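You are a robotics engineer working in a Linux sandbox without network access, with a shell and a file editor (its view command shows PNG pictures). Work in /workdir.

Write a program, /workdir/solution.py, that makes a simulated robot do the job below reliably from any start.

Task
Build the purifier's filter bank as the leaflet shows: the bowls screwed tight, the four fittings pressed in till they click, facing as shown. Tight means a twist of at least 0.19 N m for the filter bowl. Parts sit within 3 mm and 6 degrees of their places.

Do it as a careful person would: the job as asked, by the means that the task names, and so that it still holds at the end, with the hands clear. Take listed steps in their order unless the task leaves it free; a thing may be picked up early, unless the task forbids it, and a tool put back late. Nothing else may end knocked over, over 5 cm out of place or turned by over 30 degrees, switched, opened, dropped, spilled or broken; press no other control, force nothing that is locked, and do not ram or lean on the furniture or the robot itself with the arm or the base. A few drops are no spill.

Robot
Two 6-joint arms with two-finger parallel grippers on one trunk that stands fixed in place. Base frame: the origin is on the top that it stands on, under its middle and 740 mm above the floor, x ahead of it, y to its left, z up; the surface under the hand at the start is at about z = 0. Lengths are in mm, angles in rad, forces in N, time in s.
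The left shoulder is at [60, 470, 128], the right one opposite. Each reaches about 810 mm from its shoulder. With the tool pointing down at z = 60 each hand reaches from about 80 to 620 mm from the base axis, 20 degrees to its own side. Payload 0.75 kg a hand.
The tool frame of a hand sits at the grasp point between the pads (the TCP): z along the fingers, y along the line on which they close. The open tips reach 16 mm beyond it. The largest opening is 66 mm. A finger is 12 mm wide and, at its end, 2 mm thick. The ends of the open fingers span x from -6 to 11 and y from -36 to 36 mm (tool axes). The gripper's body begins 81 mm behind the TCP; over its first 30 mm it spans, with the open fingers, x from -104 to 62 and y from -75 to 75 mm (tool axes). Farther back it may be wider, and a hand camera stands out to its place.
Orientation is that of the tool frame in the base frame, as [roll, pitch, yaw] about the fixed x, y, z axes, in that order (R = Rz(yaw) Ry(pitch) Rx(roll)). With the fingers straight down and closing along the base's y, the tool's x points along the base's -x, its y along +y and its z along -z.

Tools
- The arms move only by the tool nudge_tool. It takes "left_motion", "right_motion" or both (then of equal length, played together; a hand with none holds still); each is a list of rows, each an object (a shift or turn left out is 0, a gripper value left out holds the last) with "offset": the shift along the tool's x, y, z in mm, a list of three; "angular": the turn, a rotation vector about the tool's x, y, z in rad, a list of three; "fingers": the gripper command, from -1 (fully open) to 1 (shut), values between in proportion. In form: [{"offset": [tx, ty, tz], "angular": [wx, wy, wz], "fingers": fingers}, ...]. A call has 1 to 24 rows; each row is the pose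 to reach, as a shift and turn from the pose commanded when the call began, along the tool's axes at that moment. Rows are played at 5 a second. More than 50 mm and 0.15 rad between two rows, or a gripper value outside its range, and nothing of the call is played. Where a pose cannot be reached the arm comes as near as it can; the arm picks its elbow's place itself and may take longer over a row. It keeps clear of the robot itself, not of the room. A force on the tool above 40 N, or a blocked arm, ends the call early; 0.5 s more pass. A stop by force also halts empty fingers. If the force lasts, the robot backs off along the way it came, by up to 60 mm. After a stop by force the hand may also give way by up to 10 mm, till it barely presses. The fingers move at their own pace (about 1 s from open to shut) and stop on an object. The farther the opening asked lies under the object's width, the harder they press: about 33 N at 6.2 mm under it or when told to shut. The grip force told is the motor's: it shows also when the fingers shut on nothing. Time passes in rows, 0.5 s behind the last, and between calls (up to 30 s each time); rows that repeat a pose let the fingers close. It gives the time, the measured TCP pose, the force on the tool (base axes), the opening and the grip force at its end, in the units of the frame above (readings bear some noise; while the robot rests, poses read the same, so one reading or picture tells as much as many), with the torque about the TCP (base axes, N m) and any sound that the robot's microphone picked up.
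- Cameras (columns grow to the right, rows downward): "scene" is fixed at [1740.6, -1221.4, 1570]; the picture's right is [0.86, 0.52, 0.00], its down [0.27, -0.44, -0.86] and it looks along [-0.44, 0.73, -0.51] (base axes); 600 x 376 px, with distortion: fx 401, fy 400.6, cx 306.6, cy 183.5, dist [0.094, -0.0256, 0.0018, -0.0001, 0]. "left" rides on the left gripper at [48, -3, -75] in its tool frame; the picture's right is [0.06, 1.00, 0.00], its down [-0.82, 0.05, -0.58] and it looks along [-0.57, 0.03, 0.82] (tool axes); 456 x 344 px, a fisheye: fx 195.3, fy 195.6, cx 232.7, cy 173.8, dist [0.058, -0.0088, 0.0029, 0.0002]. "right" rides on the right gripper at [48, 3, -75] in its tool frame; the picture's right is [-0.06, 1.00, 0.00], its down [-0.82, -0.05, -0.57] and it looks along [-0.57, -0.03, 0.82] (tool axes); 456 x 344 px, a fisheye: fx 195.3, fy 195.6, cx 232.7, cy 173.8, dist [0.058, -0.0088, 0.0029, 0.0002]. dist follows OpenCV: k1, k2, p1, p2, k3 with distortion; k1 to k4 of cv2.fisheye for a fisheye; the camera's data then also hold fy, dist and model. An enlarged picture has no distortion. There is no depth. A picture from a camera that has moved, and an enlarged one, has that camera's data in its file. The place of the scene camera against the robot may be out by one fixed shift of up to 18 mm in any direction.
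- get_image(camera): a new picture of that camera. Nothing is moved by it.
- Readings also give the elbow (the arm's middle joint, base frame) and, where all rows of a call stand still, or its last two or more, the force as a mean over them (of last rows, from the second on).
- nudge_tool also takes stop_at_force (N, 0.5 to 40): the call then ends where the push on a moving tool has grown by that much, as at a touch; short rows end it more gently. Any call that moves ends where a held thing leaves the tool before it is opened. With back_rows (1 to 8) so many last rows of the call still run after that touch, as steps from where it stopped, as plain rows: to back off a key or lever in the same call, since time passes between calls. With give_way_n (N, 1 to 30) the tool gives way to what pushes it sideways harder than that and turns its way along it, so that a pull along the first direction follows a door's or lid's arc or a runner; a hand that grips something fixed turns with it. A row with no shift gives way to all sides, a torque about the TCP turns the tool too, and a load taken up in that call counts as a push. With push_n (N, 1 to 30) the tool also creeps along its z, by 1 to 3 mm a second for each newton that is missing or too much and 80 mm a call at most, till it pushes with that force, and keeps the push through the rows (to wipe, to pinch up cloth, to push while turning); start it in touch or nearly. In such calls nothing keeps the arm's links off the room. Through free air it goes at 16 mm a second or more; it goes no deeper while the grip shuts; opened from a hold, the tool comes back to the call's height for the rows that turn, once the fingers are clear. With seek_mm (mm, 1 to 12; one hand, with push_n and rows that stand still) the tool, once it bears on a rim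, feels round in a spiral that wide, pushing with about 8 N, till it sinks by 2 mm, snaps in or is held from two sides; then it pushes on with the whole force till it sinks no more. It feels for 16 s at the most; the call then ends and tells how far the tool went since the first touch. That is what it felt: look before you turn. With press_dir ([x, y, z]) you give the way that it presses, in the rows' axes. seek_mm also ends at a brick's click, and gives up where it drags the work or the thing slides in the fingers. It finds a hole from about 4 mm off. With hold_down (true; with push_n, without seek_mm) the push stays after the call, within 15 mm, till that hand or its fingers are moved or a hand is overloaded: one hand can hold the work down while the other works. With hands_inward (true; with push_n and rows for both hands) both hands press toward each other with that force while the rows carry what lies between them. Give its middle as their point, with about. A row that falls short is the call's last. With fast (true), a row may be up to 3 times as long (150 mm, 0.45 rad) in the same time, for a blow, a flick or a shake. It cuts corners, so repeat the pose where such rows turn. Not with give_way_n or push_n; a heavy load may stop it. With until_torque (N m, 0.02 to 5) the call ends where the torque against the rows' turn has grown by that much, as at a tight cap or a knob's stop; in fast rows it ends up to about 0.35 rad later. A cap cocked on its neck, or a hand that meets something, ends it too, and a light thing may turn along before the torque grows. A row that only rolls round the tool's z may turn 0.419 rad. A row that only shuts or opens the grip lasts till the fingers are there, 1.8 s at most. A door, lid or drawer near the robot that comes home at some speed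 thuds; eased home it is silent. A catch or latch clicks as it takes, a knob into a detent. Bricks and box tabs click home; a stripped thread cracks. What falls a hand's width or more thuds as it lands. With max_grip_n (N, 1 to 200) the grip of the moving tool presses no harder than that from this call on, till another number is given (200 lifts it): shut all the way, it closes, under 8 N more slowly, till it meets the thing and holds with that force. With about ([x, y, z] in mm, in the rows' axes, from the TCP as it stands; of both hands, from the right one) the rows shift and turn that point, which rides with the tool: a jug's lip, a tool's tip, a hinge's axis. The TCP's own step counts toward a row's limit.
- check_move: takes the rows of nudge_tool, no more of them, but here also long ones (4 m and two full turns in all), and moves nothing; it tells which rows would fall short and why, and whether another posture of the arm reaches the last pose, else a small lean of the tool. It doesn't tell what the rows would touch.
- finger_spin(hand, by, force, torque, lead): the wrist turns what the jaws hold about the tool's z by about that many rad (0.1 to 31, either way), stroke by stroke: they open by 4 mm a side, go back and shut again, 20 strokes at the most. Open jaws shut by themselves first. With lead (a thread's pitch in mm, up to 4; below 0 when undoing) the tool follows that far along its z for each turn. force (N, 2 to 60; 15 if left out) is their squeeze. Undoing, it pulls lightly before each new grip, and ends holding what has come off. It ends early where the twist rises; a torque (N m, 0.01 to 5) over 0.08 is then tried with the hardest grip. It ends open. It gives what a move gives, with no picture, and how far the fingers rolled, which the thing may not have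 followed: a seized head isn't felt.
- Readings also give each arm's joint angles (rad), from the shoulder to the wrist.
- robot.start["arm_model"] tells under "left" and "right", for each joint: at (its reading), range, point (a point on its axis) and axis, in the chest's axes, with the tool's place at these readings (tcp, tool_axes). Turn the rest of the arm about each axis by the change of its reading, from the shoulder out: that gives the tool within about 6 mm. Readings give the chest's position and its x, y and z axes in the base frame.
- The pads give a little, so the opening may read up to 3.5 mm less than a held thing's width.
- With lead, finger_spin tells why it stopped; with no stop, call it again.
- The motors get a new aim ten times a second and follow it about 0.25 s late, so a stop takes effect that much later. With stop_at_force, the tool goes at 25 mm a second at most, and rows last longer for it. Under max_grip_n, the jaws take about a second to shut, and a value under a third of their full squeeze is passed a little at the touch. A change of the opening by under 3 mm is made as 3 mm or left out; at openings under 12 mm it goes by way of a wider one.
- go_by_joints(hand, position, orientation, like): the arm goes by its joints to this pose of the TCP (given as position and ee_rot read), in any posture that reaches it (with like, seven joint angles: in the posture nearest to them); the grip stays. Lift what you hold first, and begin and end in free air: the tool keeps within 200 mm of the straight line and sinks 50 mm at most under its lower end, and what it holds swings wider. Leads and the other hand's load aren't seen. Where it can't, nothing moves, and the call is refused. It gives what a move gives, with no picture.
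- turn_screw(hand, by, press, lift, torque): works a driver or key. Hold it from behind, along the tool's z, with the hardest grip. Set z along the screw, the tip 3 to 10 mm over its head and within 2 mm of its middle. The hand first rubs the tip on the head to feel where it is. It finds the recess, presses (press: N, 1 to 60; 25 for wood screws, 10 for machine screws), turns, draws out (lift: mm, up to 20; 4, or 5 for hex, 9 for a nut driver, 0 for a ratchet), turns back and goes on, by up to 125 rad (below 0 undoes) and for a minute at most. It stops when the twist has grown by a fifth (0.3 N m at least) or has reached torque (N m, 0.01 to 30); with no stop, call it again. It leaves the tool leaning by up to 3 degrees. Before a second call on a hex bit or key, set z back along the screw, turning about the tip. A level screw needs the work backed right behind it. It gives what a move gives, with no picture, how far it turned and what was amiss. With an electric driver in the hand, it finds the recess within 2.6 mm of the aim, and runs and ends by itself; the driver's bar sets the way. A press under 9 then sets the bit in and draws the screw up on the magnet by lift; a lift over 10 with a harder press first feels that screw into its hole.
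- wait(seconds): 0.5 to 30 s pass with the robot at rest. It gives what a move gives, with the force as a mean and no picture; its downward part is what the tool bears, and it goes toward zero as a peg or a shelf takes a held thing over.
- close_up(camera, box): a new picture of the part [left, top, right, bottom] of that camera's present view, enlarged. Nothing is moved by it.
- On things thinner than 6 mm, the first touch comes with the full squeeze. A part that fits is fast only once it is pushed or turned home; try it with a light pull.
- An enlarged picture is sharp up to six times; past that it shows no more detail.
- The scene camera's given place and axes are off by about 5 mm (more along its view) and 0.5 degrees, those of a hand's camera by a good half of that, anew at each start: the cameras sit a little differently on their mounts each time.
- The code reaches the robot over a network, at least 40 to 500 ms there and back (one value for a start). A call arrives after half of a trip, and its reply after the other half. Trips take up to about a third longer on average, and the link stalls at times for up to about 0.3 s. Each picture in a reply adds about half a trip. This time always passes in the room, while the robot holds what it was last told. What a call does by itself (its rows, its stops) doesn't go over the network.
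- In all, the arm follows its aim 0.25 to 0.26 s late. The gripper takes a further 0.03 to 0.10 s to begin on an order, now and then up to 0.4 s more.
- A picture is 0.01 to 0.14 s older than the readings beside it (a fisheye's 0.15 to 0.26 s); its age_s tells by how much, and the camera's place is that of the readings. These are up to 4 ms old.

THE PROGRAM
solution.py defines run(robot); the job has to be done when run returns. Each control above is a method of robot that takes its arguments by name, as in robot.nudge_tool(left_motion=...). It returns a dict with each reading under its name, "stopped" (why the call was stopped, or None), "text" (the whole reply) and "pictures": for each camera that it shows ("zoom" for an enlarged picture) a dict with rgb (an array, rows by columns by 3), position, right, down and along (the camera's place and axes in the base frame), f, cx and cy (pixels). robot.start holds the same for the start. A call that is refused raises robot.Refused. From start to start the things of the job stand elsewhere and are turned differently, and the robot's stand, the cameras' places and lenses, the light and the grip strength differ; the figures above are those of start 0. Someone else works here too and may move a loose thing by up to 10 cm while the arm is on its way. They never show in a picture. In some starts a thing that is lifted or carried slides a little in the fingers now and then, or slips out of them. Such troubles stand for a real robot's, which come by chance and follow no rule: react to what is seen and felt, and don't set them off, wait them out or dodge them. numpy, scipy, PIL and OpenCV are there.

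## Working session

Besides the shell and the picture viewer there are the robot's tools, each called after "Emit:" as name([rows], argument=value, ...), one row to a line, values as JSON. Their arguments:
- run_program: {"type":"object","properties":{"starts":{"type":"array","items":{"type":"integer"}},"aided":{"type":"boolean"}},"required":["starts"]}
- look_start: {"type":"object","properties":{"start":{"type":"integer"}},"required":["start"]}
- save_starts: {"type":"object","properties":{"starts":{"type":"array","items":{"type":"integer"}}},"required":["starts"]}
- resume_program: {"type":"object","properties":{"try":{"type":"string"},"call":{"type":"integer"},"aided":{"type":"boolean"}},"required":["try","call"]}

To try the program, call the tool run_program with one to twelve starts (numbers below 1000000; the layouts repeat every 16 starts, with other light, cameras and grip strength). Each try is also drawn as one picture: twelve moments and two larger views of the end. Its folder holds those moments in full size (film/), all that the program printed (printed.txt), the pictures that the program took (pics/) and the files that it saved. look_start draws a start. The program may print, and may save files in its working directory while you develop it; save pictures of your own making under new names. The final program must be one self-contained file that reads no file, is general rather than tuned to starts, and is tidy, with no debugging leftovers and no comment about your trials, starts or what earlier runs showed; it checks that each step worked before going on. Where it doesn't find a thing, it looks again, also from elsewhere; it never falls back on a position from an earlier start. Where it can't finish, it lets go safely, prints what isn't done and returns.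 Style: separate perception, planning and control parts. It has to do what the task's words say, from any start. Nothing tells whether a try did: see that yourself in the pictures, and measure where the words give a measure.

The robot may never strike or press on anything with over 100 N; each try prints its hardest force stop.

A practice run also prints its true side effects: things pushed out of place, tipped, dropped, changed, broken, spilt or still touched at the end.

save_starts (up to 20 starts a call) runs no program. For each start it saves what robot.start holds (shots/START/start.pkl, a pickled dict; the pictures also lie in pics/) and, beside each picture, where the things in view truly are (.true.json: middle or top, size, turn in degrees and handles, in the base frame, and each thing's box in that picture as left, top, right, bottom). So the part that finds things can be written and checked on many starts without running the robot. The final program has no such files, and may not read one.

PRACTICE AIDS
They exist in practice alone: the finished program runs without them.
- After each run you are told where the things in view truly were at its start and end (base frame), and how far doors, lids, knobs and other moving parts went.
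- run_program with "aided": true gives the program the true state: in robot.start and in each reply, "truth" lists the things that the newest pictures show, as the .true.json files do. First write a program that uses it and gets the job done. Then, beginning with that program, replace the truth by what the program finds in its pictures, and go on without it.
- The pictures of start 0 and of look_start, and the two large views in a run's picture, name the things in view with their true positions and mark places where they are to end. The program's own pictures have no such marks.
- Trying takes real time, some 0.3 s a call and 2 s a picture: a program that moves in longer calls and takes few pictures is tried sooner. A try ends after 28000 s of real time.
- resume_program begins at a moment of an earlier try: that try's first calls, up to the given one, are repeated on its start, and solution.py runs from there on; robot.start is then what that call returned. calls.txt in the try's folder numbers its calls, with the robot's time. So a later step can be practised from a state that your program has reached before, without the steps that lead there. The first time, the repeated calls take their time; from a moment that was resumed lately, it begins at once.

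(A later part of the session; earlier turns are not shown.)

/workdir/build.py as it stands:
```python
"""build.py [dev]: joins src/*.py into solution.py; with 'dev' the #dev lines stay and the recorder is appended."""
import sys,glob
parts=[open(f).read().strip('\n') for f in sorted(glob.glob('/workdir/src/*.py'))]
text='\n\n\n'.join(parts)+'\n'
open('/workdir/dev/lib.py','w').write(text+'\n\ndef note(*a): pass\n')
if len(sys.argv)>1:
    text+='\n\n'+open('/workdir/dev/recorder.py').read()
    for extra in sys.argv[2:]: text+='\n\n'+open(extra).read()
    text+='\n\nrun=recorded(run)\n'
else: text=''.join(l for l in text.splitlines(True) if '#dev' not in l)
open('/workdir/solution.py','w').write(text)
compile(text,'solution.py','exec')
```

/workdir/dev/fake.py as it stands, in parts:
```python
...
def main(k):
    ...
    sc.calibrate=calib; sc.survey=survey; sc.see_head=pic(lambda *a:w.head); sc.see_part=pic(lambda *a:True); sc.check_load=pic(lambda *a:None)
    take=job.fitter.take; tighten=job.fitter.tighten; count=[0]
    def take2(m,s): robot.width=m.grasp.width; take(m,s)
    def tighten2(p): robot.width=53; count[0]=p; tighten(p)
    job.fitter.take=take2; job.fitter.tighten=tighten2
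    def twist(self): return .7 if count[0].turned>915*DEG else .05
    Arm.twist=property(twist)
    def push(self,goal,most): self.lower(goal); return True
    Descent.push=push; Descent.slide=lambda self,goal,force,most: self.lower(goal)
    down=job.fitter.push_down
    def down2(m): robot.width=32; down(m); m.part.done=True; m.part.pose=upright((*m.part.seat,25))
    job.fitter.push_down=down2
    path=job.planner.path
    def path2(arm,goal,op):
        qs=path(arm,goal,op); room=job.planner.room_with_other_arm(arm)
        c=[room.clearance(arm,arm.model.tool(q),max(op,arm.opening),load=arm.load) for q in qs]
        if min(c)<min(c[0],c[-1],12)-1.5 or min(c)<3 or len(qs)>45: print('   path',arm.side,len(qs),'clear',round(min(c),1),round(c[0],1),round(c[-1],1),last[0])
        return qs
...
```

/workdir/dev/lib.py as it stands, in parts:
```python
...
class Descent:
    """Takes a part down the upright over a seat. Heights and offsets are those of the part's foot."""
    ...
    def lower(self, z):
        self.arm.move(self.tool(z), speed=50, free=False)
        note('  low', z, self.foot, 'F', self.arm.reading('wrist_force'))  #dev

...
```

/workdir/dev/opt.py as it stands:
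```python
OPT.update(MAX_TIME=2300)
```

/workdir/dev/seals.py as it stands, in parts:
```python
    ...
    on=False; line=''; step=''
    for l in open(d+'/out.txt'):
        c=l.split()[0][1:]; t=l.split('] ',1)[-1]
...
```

```bash
cd /workdir && export OMP_NUM_THREADS=1 OPENBLAS_NUM_THREADS=1 && python3 - <<'E'
import re
s=open('dev/fake.py').read()
s=s.replace("    Descent.push=push\n","    Descent.push=push; Descent.slide=lambda self,goal,force,most: self.lower(goal)\n")
open('dev/fake.py','w').write(s)
E
python3 build.py dev && (timeout 550 python3 dev/fake.py 0 1 2 3 5 6 > /tmp/f1.txt 2>&1 & timeout 550 python3 dev/fake.py 7 9 11 13 14 15 > /tmp/f2.txt 2>&1; wait; cat /tmp/f1.txt /tmp/f2.txt | cut -c1-200)
```

```text
('blue inlet elbow', -123.0) MOVE 6.5 left [524. 362.   6.] -> (46.1, -123.0) hd/lean [-84, 55]
   path right 21 clear 10.3 33.4 16.9 ('filter bowl', 82.0)
('filter bowl', 82.0) stroke left 15 140
('filter bowl', 0.0) stroke right 15 120
('filter bowl', -82.0) stroke right 0 250
('red stopper', 41.0) MOVE 8.0 left [531. 190.   6.] -> (46.1, 41.0) hd/lean [-110, 55]
The filter bank is built.
0 sim 1217 calls 616 pics 214 cpu 32
('blue inlet elbow', -123.0) slide from [508.8  21.6   0. ] 3.7 to [405.   21.6   0. ] 0.0
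('blue inlet elbow', -123.0) forks [(15, array([-66., 108.,  48.]), 15), (15, array([ -66., -106.,   48.]), 5)]
('mineral cartridge', 82.0) MOVE 6.4 right [ 516. -289.    4.] -> (-17.0, 82.0) hd/lean [90, 45]
('filter bowl', 82.0) stroke left 0 250
('filter bowl', 0.0) stroke left 15 110
('filter bowl', -82.0) MOVE 5.3 right [ 503. -532.   28.] -> (-17.0, -82.0) hd/lean [-106, 40]
('filter bowl', -82.0) stroke right 8 160
('pressure gauge', -41.0) MOVE 5.3 right [451. -19.  30.] -> (46.1, -41.0) hd/lean [116, 35]
('red stopper', 41.0) MOVE 6.9 left [569. 236.   6.] -> (46.1, 41.0) hd/lean [-60, 40]
('tidy',) slide from [405.   21.6   0. ] 0.0 to [508.8  21.6   0. ] 3.7
('tidy',) forks [(15, array([-66., 138.,  48.]), 15), (63, array([-17., -83., 126.]), 35)]
The filter bank is built.
1 sim 1272 calls 636 pics 220 cpu 35
('blue inlet elbow', -123.0) slide from [521.3  23.7   0. ] -0.8 to [410.   23.7   0. ] 0.0
('blue inlet elbow', -123.0) forks [(15, array([-66., 138.,  48.]), 15), (15, array([ -66., -108.,   48.]), 15)]
('mineral cartridge', 82.0) MOVE 7.6 right [ 520. -284.    4.] -> (-17.0, 82.0) hd/lean [110, 45]
('filter bowl', 82.0) stroke left 0 250
('filter bowl', 0.0) stroke left 15 110
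('filter bowl', -82.0) stroke right 8 140
('pressure gauge', -41.0) MOVE 5.7 right [456. -17.  30.] -> (46.1, -41.0) hd/lean [106, 35]
('red stopper', 41.0) MOVE 7.0 left [570. 241.   6.] -> (46.1, 41.0) hd/lean [-60, 40]
('tidy',) slide from [410.   23.7   0. ] 0.0 to [521.3  23.7   0. ] -0.8
('tidy',) forks [(15, array([-66., 138.,  48.]), 15), (15, array([ -66., -138.,   48.]), 15)]
The filter bank is built.
2 sim 1269 calls 635 pics 221 cpu 33
('blue inlet elbow', -123.0) slide from [454.9 -38.3   0. ] -1.8 to [415.  -38.3   0. ] 0.0
('blue inlet elbow', -123.0) forks [(15, array([-66., 108.,  48.]), 15), (15, array([ -66., -104.,   47.]), 10)]
   path right 13 clear -1.3 119.3 -1.3 ('blue inlet elbow', -123.0)
('blue inlet elbow', -123.0) MOVE 8.7 left [577. 348.   6.] -> (46.1, -41.0) hd/lean [-84, 45]
('filter bowl', 82.0) stroke left 15 130
('filter bowl', 0.0) stroke right 15 130
('filter bowl', -82.0) stroke right 0 250
('red stopper', 41.0) MOVE 8.0 left [576. 177.   6.] -> (46.1, 41.0) hd/lean [-90, 55]
('tidy',) slide from [415.  -38.3   0. ] 0.0 to [454.9 -38.3   0. ] -1.8
('tidy',) forks [(15, array([-66., 138.,  48.]), 15), (63, array([-17., -81., 126.]), 15)]
The filter bank is built.
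3 sim 1313 calls 657 pics 229 cpu 34
('blue inlet elbow', -123.0) slide from [462.1 -27.6   0. ] 10.6 to [425.  -27.6   0. ] 0.0
('blue inlet elbow', -123.0) forks [(15, array([-66., 122.,  48.]), 15), (15, array([ -66., -106.,   48.]), 5)]
('blue inlet elbow', -123.0) MOVE 6.4 left [614. 368.   6.] -> (46.1, -123.0) hd/lean [-87, 55]
('filter bowl', 82.0) stroke left 15 140
('filter bowl', 0.0) stroke right 15 100
('filter bowl', -82.0) stroke right 0 250
('pressure gauge', -41.0) MOVE 5.3 right [471. -69.  30.] -> (46.1, -41.0) hd/lean [116, 25]
('red stopper', 41.0) MOVE 8.2 left [600. 197.   6.] -> (46.1, 41.0) hd/lean [-90, 55]
('tidy',) slide from [425.  -27.6   0. ] 0.0 to [462.1 -27.6   0. ] 10.6
('tidy',) forks [(15, array([-66., 138.,  48.]), 15), (15, array([ -66., -138.,   48.]), 15)]
The filter bank is built.
5 sim 1286 calls 642 pics 222 cpu 34
('blue inlet elbow', -123.0) slide from [483.1  14.8   0. ] -6.0 to [405.   14.8   0. ] 0.0
('blue inlet elbow', -123.0) forks [(15, array([-67., 108.,  48.]), 15), (15, array([ -66., -108.,   48.]), 15)]
('blue inlet elbow', -123.0) MOVE 9.8 left [608. 409.   6.] -> (46.1, -41.0) hd/lean [-92, 35]
('filter bowl', 82.0) stroke left 0 250
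('filter bowl', 0.0) stroke left 15 100
('filter bowl', -82.0) stroke right 0 180
('red stopper', 41.0) MOVE 6.9 left [587. 238.   6.] -> (46.1, 41.0) hd/lean [10, 40]
('tidy',) slide from [405.   14.8   0. ] 0.0 to [483.1  14.8   0. ] -6.0
('tidy',) forks [(63, array([-17.,  82., 126.]), 25), (15, array([ -66., -138.,   48.]), 15)]
The filter bank is built.
6 sim 1320 calls 661 pics 229 cpu 33
('blue inlet elbow', -123.0) slide from [493.8   8.9   0. ] 4.5 to [405.    8.9   0. ] 0.0
('blue inlet elbow', -123.0) forks [(15, array([-66., 106.,  48.]), 5), (15, array([ -66., -106.,   48.]), 5)]
('blue inlet elbow', -123.0) MOVE 9.3 left [595. 416.   6.] -> (46.1, -41.0) hd/lean [-84, 55]
('filter bowl', 82.0) stroke left 0 250
('filter bowl', 0.0) stroke left 15 90
('filter bowl', -82.0) stroke right 0 250
('red stopper', 41.0) MOVE 7.0 left [600. 245.   6.] -> (46.1, 41.0) hd/lean [10, 40]
('tidy',) slide from [405.    8.9   0. ] 0.0 to [493.8   8.9   0. ] 4.5
('tidy',) forks [(63, array([-17.,  82., 126.]), 25), (15, array([ -66., -138.,   48.]), 15)]
The filter bank is built.
7 sim 1320 calls 660 pics 228 cpu 34
('blue inlet elbow', -123.0) slide from [537.8  25.5   0. ] 4.7 to [420.   25.5   0. ] 0.0
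('blue inlet elbow', -123.0) forks [(15, array([-66., 109.,  48.]), 25), (15, array([ -67., -108.,   48.]), 15)]
('blue inlet elbow', -123.0) MOVE 11.5 left [610. 431.   6.] -> (46.1, -41.0) hd/lean [-78, 35]
('mineral cartridge', 82.0) MOVE 7.1 right [ 530. -279.    4.] -> (-17.0, 82.0) hd/lean [90, 45]
('filter bowl', 82.0) stroke left 0 250
('filter bowl', 0.0) stroke left 15 100
   path right 47 clear 16.9 52.3 16.9 ('filter bowl', -82.0)
('filter bowl', -82.0) stroke right 8 120
('pressure gauge', -41.0) MOVE 6.2 right [466. -15.  30.] -> (46.1, -41.0) hd/lean [106, 35]
('red stopper', 41.0) MOVE 7.3 left [620. 259.   6.] -> (46.1, 41.0) hd/lean [10, 40]
('tidy',) slide from [420.   25.5   0. ] 0.0 to [537.8  25.5   0. ] 4.7
('tidy',) forks [(63, array([-17.,  82., 126.]), 25), (15, array([ -66., -138.,   48.]), 15)]
The filter bank is built.
9 sim 1347 calls 671 pics 231 cpu 35
('blue inlet elbow', -123.0) slide from [452.9  14.8   0. ] -2.7 to [405.   14.8   0. ] 0.0
('blue inlet elbow', -123.0) forks [(15, array([-66., 106.,  48.]), 5), (15, array([ -66., -108.,   48.]), 15)]
('filter bowl', 82.0) stroke left 0 250
('filter bowl', 0.0) stroke left 15 100
   path right 48 clear 16.9 52.3 16.9 ('filter bowl', -82.0)
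('filter bowl', -82.0) stroke right 0 180
('red stopper', 41.0) MOVE 7.1 left [530. 234.   6.] -> (46.1, 41.0) hd/lean [-70, 40]
('tidy',) slide from [405.   14.8   0. ] 0.0 to [452.9  14.8   0. ] -2.7
('tidy',) forks [(15, array([-66., 138.,  48.]), 15), (15, array([ -66., -138.,   48.]), 15)]
The filter bank is built.
11 sim 1283 calls 645 pics 221 cpu 36
('blue inlet elbow', -123.0) slide from [520.8  27.    0. ] -8.8 to [435.  27.   0.] 0.0
('blue inlet elbow', -123.0) forks [(15, array([-66., 120.,  48.]), 5), (15, array([ -66., -108.,   48.]), 15)]
('mineral cartridge', 82.0) MOVE 9.2 right [ 535. -278.    4.] -> (-17.0, 82.0) hd/lean [110, 45]
('filter bowl', 82.0) MOVE 8.1 right [ 447. -198.    4.] -> None hd/lean [-10, 45]
('filter bowl', 82.0) stroke left 0 250
('filter bowl', 0.0) stroke left 15 90
('filter bowl', -82.0) stroke right 15 130
('pressure gauge', -41.0) MOVE 7.5 right [481. -14.  31.] -> (46.1, -41.0) hd/lean [106, 35]
('red stopper', 41.0) MOVE 7.9 left [606. 246.   6.] -> (46.1, 41.0) hd/lean [-90, 55]
('tidy',) slide from [435.  27.   0.] 0.0 to [520.8  27.    0. ] -8.8
('tidy',) forks [(15, array([-66., 138.,  48.]), 15), (15, array([ -66., -138.,   48.]), 15)]
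The filter bank is built.
13 sim 1330 calls 670 pics 229 cpu 35
('filter bowl', 82.0) stroke left 8 140
('filter bowl', 0.0) stroke right 15 130
('filter bowl', -82.0) stroke right 0 250
('red stopper', 41.0) MOVE 7.9 left [525. 194.   6.] -> (46.1, 41.0) hd/lean [-110, 55]
The filter bank is built.
14 sim 1222 calls 615 pics 214 cpu 34
('blue inlet elbow', -123.0) slide from [446.9  24.7   0. ] 3.0 to [405.   24.7   0. ] 0.0
('blue inlet elbow', -123.0) forks [(15, array([-66., 106.,  48.]), 5), (15, array([ -67., -106.,   48.]), 5)]
('mineral cartridge', 82.0) MOVE 6.5 right [ 516. -308.    4.] -> (-17.0, 82.0) hd/lean [90, 45]
('filter bowl', 82.0) stroke left 0 250
('filter bowl', 0.0) stroke left 15 120
('filter bowl', -82.0) stroke right 8 150
('pressure gauge', -41.0) MOVE 5.4 right [451. -16.  30.] -> (46.1, -41.0) hd/lean [116, 35]
('red stopper', 41.0) MOVE 6.7 left [611. 259.   6.] -> (46.1, 41.0) hd/lean [10, 40]
('tidy',) slide from [405.   24.7   0. ] 0.0 to [446.9  24.7   0. ] 3.0
('tidy',) forks [(15, array([-66., 138.,  48.]), 15), (63, array([-17., -82., 126.]), 25)]
The filter bank is built.
15 sim 1284 calls 643 pics 220 cpu 30
```

```bash
cd /workdir && grep -H "real time" runs/*/out.txt | sed 's/runs\///; s/\/out.txt//' | awk '{print $1,$2,$5,$7,$9}' | tail -60 | column -c 200; cat dev/tr.sh dev/lg.sh dev/seals.py dev/sealtilt.py
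```

```text
#!/bin/bash
# tr.sh run [starts]: troubles with their step
r=$1; shift
for d in ${@:-$(ls -d /workdir/runs/${r}_start* | sed 's/.*start//' | sort -n)}; do echo "## $d $(tail -1 /workdir/runs/${r}_start$d/out.txt | cut -c1-70)"
awk '/=== STEP/{step=$0; sub(/.*STEP /,"",step)} /PRINT|Traceback|leant|ABORT/&&!/Not done|is built/{l=$0; sub(/PRINT While /,"",l); sub(/fitting the [a-z ]*: /,"",l); print substr(l,1,105) " <" substr(step,1,26) ">"}' /workdir/runs/${r}_start$d/out.txt | head -${N:-9}; done
#!/bin/bash
# lg.sh run first last [exclude-regex] : compact log between call numbers
awk -v a=$2 -v b=$3 '{n=substr($1,2)+0; if($1!~/^\[/ || (n>=a&&n<=b))print}' /workdir/runs/$1/out.txt | grep -v "head pan\|TEXT \['stop\|${4:-hover\|calib\|\] head }" | sed 's/  */ /g; s/\[ /[/g; s/ \]/]/g' | cut -c1-170
import sys,re,glob
run=sys.argv[1]
num=lambda s:[float(x) for x in re.findall(r'-?\d+\.?\d*',s)]
for d in sorted(glob.glob(f'/workdir/runs/{run}_start*'),key=lambda d:int(d.split('start')[-1])):
    if len(sys.argv)>2 and d.split('start')[-1] not in sys.argv[2:]: continue
    on=False; line=''; step=''
    for l in open(d+'/out.txt'):
        c=l.split()[0][1:]; t=l.split('] ',1)[-1]
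        if 'STEP' in t: step=t
        if 'seal' not in step: continue
        if t.startswith('PUSH'): line=f"{d.split('start')[-1]} y{step.split()[-2][:-2]} c{c} {t.split()[2][0]} {t.split('hd/lean')[1].strip()}"; on=True
        elif on and 'gripped' in t: n=num(t); line+=f' g{n[0]} ({n[1]:.0f},{n[2]:.0f},{n[3]:.0f})'
        elif on and t.startswith('  push'): n=num(t); line+=f' {n[0]:.0f}:{n[3]:.0f}/{n[9]:.0f}'
        elif on and t.startswith('seated'): n=num(t); print(line[:200],'=>',n[5],f's{n[2]}'); on=False
import pickle,sys,numpy as np
np.set_printoptions(suppress=True,linewidth=220,precision=1)
d=pickle.load(open(f'/workdir/runs/{sys.argv[1]}/log.pkl','rb')); a,b=map(int,sys.argv[2:4])
for i,(name,k,r,cmd,t) in enumerate(d['log'][a-1:b],a):
    s='left' if 'left_motion' in k else 'right' if 'right_motion' in k else None
    if not s: continue
    p=np.array(r[s+'_position'])
    T=[(t['name'][:6],t['centre'],t['tilt']) for t in r.get('truth') or [] if t['name'] in('rubber seal','core tube') and np.hypot(*(np.array(t['centre'])-p)[:2])<45]
    print(i,p,np.array(r[s+'_wrist_force']),r[s+'_grip_width'],T)bash: column: command not found
```

```bash
cd /workdir && cat src/30_vision.py
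```

```text
# ======================================================================================
# Perception: pictures and the fitting of edges
# ======================================================================================


def camera_pose(picture):
    axes = np.array([picture["right"], picture["down"], picture["along"]], float).T
    return Pose(picture["position"], Rotation.from_matrix(axes).as_matrix())


def lens_pixels(picture, pose, points):
    """Where points appear in a camera's own, distorted picture."""
    x, y, z = pose.local(points).T
    k = picture["dist"]
    if picture["model"] == "fisheye":
        radius = np.hypot(x, y) + 1e-9
        angle = np.arctan2(radius, z)
        scale = angle * (1 + sum(k[i] * angle ** (2 * i + 2) for i in range(4))) / radius
    else:
        square = (x * x + y * y) / z ** 2
        scale = (1 + k[0] * square + k[1] * square ** 2) / z
    return np.c_[picture["cx"] + picture["f"] * x * scale, picture["cy"] + picture["fy"] * y * scale]


class View:
    """An undistorted picture and the camera's pose as well as it is known."""

    def __init__(self, picture, pose, cast=np.zeros(3)):
        self.rgb = np.maximum((picture["rgb"] + 10.0) * np.exp(-cast) - 10, 0).astype(np.float32)
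        self.f, self.centre = picture["f"], np.array([picture["cx"], picture["cy"]])
        self.pose = pose
        self.clear = np.ones(self.rgb.shape[:2], np.uint8)

    def pixels(self, points):
        local = self.pose.local(points)
        return self.centre + self.f * local[..., :2] / np.maximum(local[..., 2:], 1e-3)

    def rays(self, pixels):
        flat = (np.asarray(pixels, float) - self.centre) / self.f
        return unit(flat @ self.pose.R[:, :2].T + self.pose.axis)

    def on_level(self, pixels, z):
        rays = self.rays(pixels)
        return self.pose.p + rays * (z - self.pose.p[2]) / rays[..., 2:]

    def sample(self, image, pixels):
        """An image's values at a two-dimensional array of pixels."""
        grid = np.clip(pixels, -1e4, 1e4).astype(np.float32)
        return cv2.remap(image, grid[..., 0], grid[..., 1], cv2.INTER_LINEAR, borderMode=cv2.BORDER_REPLICATE)

    def shows(self, pixels):
        """Which pixels lie in the picture and are not covered by the robot's own hand."""
        height, width = self.clear.shape
        u, v = np.moveaxis(np.clip(np.round(pixels), -1, 1e4).astype(int), -1, 0)
        inside = (u >= 3) & (u < width - 3) & (v >= 3) & (v < height - 3)
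        return inside & (self.clear[np.clip(v, 0, height - 1), np.clip(u, 0, width - 1)] > 0)

    def cover(self, corners, mask):
        """Clears a mask within the outline of a convex thing."""
        depth = self.pose.local(corners)[:, 2] - 15
        front, back = depth > 0, depth <= 0
        if front.any():
            share = depth[front, None] / (depth[front, None] - depth[back])
            cuts = corners[front, None] + share[..., None] * (corners[back] - corners[front, None])
            pixels = self.pixels(np.vstack([corners[front], cuts.reshape(-1, 3)]))
            cv2.fillConvexPoly(mask, cv2.convexHull(np.clip(pixels, -3e4, 3e4).astype(np.int32)), 0)


def visible_edges(view, body, others, spacing=8.0):
    """A body's edge points in view, some pixels apart, with their directions."""
    eye = view.pose.p
    step = spacing * np.linalg.norm(body.pose.p - eye) / view.f
    points, tangents = body.shape.edges(body.pose.local(eye), step)
    keep = ~body.shape.hides(points, body.pose.local(eye), -0.25)
    points, tangents = body.pose.at(points[keep]), tangents[keep] @ body.pose.R.T
    keep = view.shows(view.pixels(points))
    for other in others:
        if other is not body:
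            keep &= ~other.shape.hides(other.pose.local(points), other.pose.local(eye), 0.6)
    return points[keep], tangents[keep]


def edge_normals(view, points, tangents):
    along = unit(view.pixels(points + 0.05 * tangents) - view.pixels(points))
    return np.c_[along[:, 1], -along[:, 0]]


def nearest_edges(view, pixels, normals, reach):
    """For each pixel: how far along its normal the likeliest edge lies, and if one does."""
    steps = np.arange(-reach - 3, reach + 4)
    line = pixels[:, None] + steps[None, :, None] * normals[:, None]
    sideways = normals[:, None, ::-1] * [-1, 1]
    profile = np.mean([view.sample(view.rgb, line + k * sideways) for k in range(-2, 3)], axis=0)
    slope = np.linalg.norm(gaussian_filter1d(profile, 1.0, axis=1, order=1), axis=2) / np.sqrt(3)
    before, middle, after = slope[:, :-2], slope[:, 1:-1], slope[:, 2:]
    peak = (middle > before) & (middle >= after) & (middle > 1.8) & (np.abs(steps[1:-1]) <= reach)
    score = peak * np.sqrt(middle) * np.exp(-2.0 * (steps[1:-1] / reach) ** 2)
    best = (np.arange(len(pixels)), score.argmax(1))
    fraction = 0.5 * (before[best] - after[best]) / (before[best] - 2 * middle[best] + after[best] - 1e-9)
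    return steps[1:-1][best[1]] + np.clip(fraction, -1, 1), score[best] > 0


@dataclass
class Fit:
    """How well a body's edges were found: their number in view, the share that was met, the
    squared distance gone in units of the spread, and the information that they give on the pose."""

    count: int = 0
    share: float = 0.0
    surprise: float = 0.0
    information: np.ndarray = field(default_factory=lambda: np.zeros((6, 6)))


def fit_body(view, body, others=(), reaches=(10, 6, 4, 3), prior=None):
    """Moves a body, within its spread about a prior pose, till its edges lie on the picture's."""
    prior = prior or body.pose
    weights = np.linalg.lstsq(body.spread, prior.twist_to(body.pose), rcond=None)[0]
    fit = Fit()
    for reach in reaches:
        points, tangents = visible_edges(view, body, others)
        if len(points) < 8:
            return Fit()
        normals = edge_normals(view, points, tangents)
        offsets, found = nearest_edges(view, view.pixels(points), normals, reach)
        local = view.pose.local(points)
        slope = np.c_[normals, -(normals * local[:, :2]).sum(1) / local[:, 2]] * view.f / local[:, 2:]
        slope = slope @ view.pose.R.T
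        jacobian = np.c_[slope, np.cross(points - body.pose.p, slope)]
        design, change = jacobian @ body.spread, np.zeros(len(weights))
        for scale in np.geomspace(reach / 2, max(0.5, reach / 8), 6):
            trust = found / (1 + ((offsets - design @ change) / scale) ** 2) / 1.5 ** 2
            normal = design.T @ (trust[:, None] * design) + np.eye(len(weights))
            change = np.linalg.solve(normal, design.T @ (trust * offsets) - weights)
        weights = weights + change
        body.pose = prior.twisted(body.spread @ weights)
        met = found & (np.abs(offsets - design @ change) < np.clip(0.2 * view.f / local[:, 2], 1.0, 1.6))
        fit = Fit(len(points), float(met.mean()), weights @ weights, jacobian.T @ (trust[:, None] * jacobian))
    return fit


# --------------------------------------------------------------------------------------
# Finding the head
# --------------------------------------------------------------------------------------

HEAD_AREA = np.array([[240, -330], [760, 330]])


def plan_view(view, area, z, step=1.0):
    """The picture laid flat on a level plane (rows along x), and where it shows that plane."""
    x, y = np.meshgrid(*(np.arange(low, high, step) for low, high in area.T), indexing="ij")
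    pixels = view.pixels(np.stack([x, y, np.full(x.shape, z)], axis=-1))
    return view.sample(cv2.GaussianBlur(view.rgb, (0, 0), 0.8), pixels), view.shows(pixels)


def ring_response(slopes, radius, width):
    """For each cell: how much brighter it gets outward across a ring round that cell."""
    half = int(radius + 3 * width + 1)
    x, y = np.mgrid[-half:half + 1, -half:half + 1]
    distance = np.hypot(x, y) + 1e-6
    ring = np.exp(-0.5 * ((distance - radius) / width) ** 2)
    ring /= ring.sum() * distance
    return sum(cv2.filter2D(slope, -1, (ring * d).astype(np.float32)) for slope, d in zip(slopes, (x, y)))


def head_marks(view):
    """The middles of the collars and ports in the head's frame, and their pixels."""
    flat, shown = plan_view(view, HEAD_AREA, COLLAR_TOP - 1)
    slopes = np.gradient(cv2.GaussianBlur(np.log(flat.min(2) + 30), (0, 0), 1))
    slopes = [slope * shown / (np.hypot(*slopes) + 0.015) for slope in slopes]
    white = cv2.blur(((flat.min(2) > 0.7 * flat.max(2)) & (flat.min(2) > 70)).astype(np.float32), (15, 15))
    scales = (0.92, 1.0, 1.08)
    collars = white * np.max([ring_response(slopes, 26.5 * s, 1.3) - 0.5 * ring_response(slopes, 34 * s, 1.3)
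                              for s in scales], axis=0)
    holes = white * np.clip(ring_response(slopes, 5, 1), 0, 1)
    marks = np.array([(*xy, COLLAR_TOP) for xy in SOCKETS] + [(*xy, PORT_TOP) for xy in PORTS])
    maps = [collars] * 3 + [holes] * 4
    slack = [np.pad(maximum_filter(m, 13), 160) for m in (collars, holes)]
    rows, columns = collars.shape
    best = (-1.0, None)
    for yaw in np.arange(-40, 41, 2) * DEG:
        for scale in scales:
            cells = np.round(scale * marks @ turn(Z * yaw).T)[:, :2].astype(int) + 160
            total = sum(slack[i >= 3][x:x + rows:2, y:y + columns:2] for i, (x, y) in enumerate(cells))
            if total.max() > best[0]:
                best = (total.max(), cells - 160 + 2 * np.array(np.unravel_index(total.argmax(), total.shape)))
    found = []
    for mark, response, cell in zip(marks, maps, best[1]):
        corner = np.maximum(cell - 6, 0)
        patch = response[corner[0]:corner[0] + 13, corner[1]:corner[1] + 13]
        if patch.size and patch.max() > 0.3:
            xy = HEAD_AREA[0] + corner + np.unravel_index(patch.argmax(), patch.shape)
            found.append((mark, view.pixels(np.r_[xy, COLLAR_TOP - 1])))
    return found


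def colour_cast(view, head):
    """The tint that a view gives to the white head: the logarithms of its colours against green."""
    outside = np.ones_like(view.clear)
    view.cover(head.at(list(product((-52, 52), (-128, 128), [DECK]))), outside)
    pixels = cv2.blur(view.rgb, (3, 3))[(outside == 0) & (view.clear > 0)]
    levels = np.log(pixels[(pixels.max(1) < 215) & (pixels.min(1) > 70)] + 10)
    return np.median(levels - levels[:, 1:2], axis=0) if len(levels) > 300 else np.zeros(3)


def find_head(view, others=()):
    """Searches a picture for the head. Gives its body and the fit, or None."""
    found = head_marks(view)
    if len(found) < 5:
        return None
    marks, pixels = (np.array(part) for part in zip(*found))
    flat = view.on_level(pixels, COLLAR_TOP - 1)
    a, b = ((p - p.mean(0))[:, :2] @ [1, 1j] for p in (marks, flat))
    axes = turn(Z * np.angle((b * a.conj()).sum()))
    guess = Pose((flat.mean(0) - axes @ marks.mean(0)) * [1, 1, 0], axes)
    sigmas = np.array([20, 20, 15, 0.08, 0.08, 0.08])
    solved = least_squares(lambda w: np.r_[(view.pixels(guess.twisted(w * sigmas).at(marks)) - pixels).ravel(), 2 * w],
                           np.zeros(6), loss="soft_l1", f_scale=2)
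    body = Body(HEAD.shape, guess.twisted(solved.x * sigmas), np.diag(sigmas / 2))
    return body, fit_body(view, body, others, (8, 6, 4, 3, 3))
```

```bash
cd /workdir && grep -H "real time" runs/*/out.txt | sed 's/runs\///; s/\/out.txt//' | awk '{printf "%s %s %s; ", $1,$2,$5}' | tail -c 1800; echo; cat dev/x_seal.py | head -30
```

```text
007_start0:[111] real cpu; 008_start0:[102] real cpu; 009_start0:[140] real cpu; 009_start7:[140] real cpu; 010_start0:[322] real cpu; 011_start0:[95] real cpu; 011_start14:[272] real cpu; 011_start4:[255] real cpu; 012_start0:[74] real cpu; 012_start1:[53] real cpu; 012_start11:[53] real cpu; 012_start13:[53] real cpu; 012_start14:[53] real cpu; 012_start15:[53] real cpu; 012_start2:[53] real cpu; 012_start3:[53] real cpu; 012_start5:[53] real cpu; 012_start6:[53] real cpu; 012_start7:[53] real cpu; 012_start9:[53] real cpu; 013_start5:[11] real cpu; 013_start9:[19] real cpu; 014_start0:[349 549s] 947; 014_start5:[1341 1683s] 3952; 014_start9:[641 1136s] 1920; 015_start0:[208 315s] 684; 015_start1:[212 293s] 591; 015_start11:[199 304s] 679; 015_start13:[212 292s] 649; 015_start14:[221 322s] 717; 015_start15:[211 294s] 649; 015_start2:[303 429s] 877; 015_start3:[250 353s] 768; 015_start5:[238 359s] 737; 015_start6:[253 347s] 742; 015_start7:[278 446s] 934; 015_start9:[248 446s] 860; 016_start5:[466 1005s] 2204; 017_start5:[40 418s] 129; 018_start5:[117 507s] 383; 019_start5:[203 636s] 683; 020_start5:[687 1630s] 4695; 021_start5:[12 379s] 37; 022_start5:[139 567s] 582; 023_start5:[336 850s] 1587; 024_start16:[1167 1520s] 5545; 024_start17:[276 586s] 902; 024_start18:[432 633s] 1201; 024_start19:[1234 1620s] 5388; 024_start21:[551 942s] 1802; 024_start22:[1291 1704s] 5537; 024_start23:[533 854s] 1738; 024_start25:[1336 2047s] 6457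; 024_start27:[1110 1502s] 4682; 024_start29:[1282 1852s] 5839; 024_start30:[1175 1544s] 5131; 024_start31:[399 578s] 1274; 
def experiment(j):
    w,sc,fit,pl=j.world,j.scout,j.fitter,j.planner
    seat=SOCKETS[0]; j.advance(SEAL,seat,True); part=w.part_on(seat,SEAL); arm=j.arms[1]
    def snap(d,tag):
        load=Load(part,arm.tool.inverse()@(d.frame@Pose(d.foot*[0,0,1])),20)
        v=arm.look((arm.tool@load.hold).at(SEAL.shape.skin),14)
        body=uncertain(SEAL.shape,v.tool@load.hold,3,3,3,.1,.1,0.); f=locate(v,body,[w.body_of(w.part_on(seat,TUBE))])
        rel=d.frame.inverse()@body.pose; t=[x for x in v_truth(v) if x['name']=='rubber seal']
        say('   SNAP',tag,v.index,f.count,round(f.share,2),'ring',rel.p,'tilt',rel.axis[:2]*57,'hand tilt',(d.frame.inverse()@arm.tool@d.load.hold).axis[:2]*57,'open',arm.opening,[[v for k,v in x.items() if k not in ('name','box','size')] for x in t][:1])
    def v_truth(v): return VIEWS[v.index]['truth'] or []
    def trial(tag,tool,width,heading,travel,grip=None,step=7):
        say('TRIAL',tag,'z',part.pose.p[2])
        z0=part.pose.p[2]; d=Descent(sc,arm,Load(part,tool.inverse(),width),seat,w.head@upright((*seat,0),heading*DEG))
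        sc.go(arm,d.tool(TUBE_TOP+HOVER+4),width); d.look()
        arm.move(d.tool(z0+14),speed=60,rest=2); d.look()
        for z in ((6,3,3) if grip is None else (6,0,0)): arm.move(d.tool(z0+z),speed=40)
        if grip is not None: arm.grip(grip); say('   grip',arm.opening,arm.reading('finger_force'))
        force=0.;aside=np.zeros(3)
        for n in range(14):
            s=d.foot[2]; e=s-step
            try: arm.press([d.tool(z,aside) for z in np.linspace(s,e,4)[1:]],d.point,force)
            except Stopped: break
            f=d.foot; say('  step',round(force,1),f,'lag',round(f[2]-e,1),'a',aside[:2],'F',arm.reading('wrist_force'))
            if n%3==2: snap(d,tag)
            if z0-f[2]>travel or force>=22: break
            force=float(np.clip(force+arm.hardness(d.point)*(f[2]-e),0,22)); aside=np.clip(aside-.5*f*[1,1,0],-4,4)
        snap(d,tag)
        part.pose=d.place.shifted(Z*d.foot[2]); arm.relax(); arm.grip(max(width,32)); arm.move(backed(arm.tool),speed=80,rest=2,free=False)
        sc.see_part(arm,part,8)
    R=tool_axes(0,0.)
```

```bash
cd /workdir && echo "OPT.update(MAX_TIME=900,STOP_AT='cartridge')" > dev/opt.py && python3 build.py dev dev/opt.py && python3 -c "import ast;ast.parse(open('solution.py').read())"
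```

```text
(no output)
```

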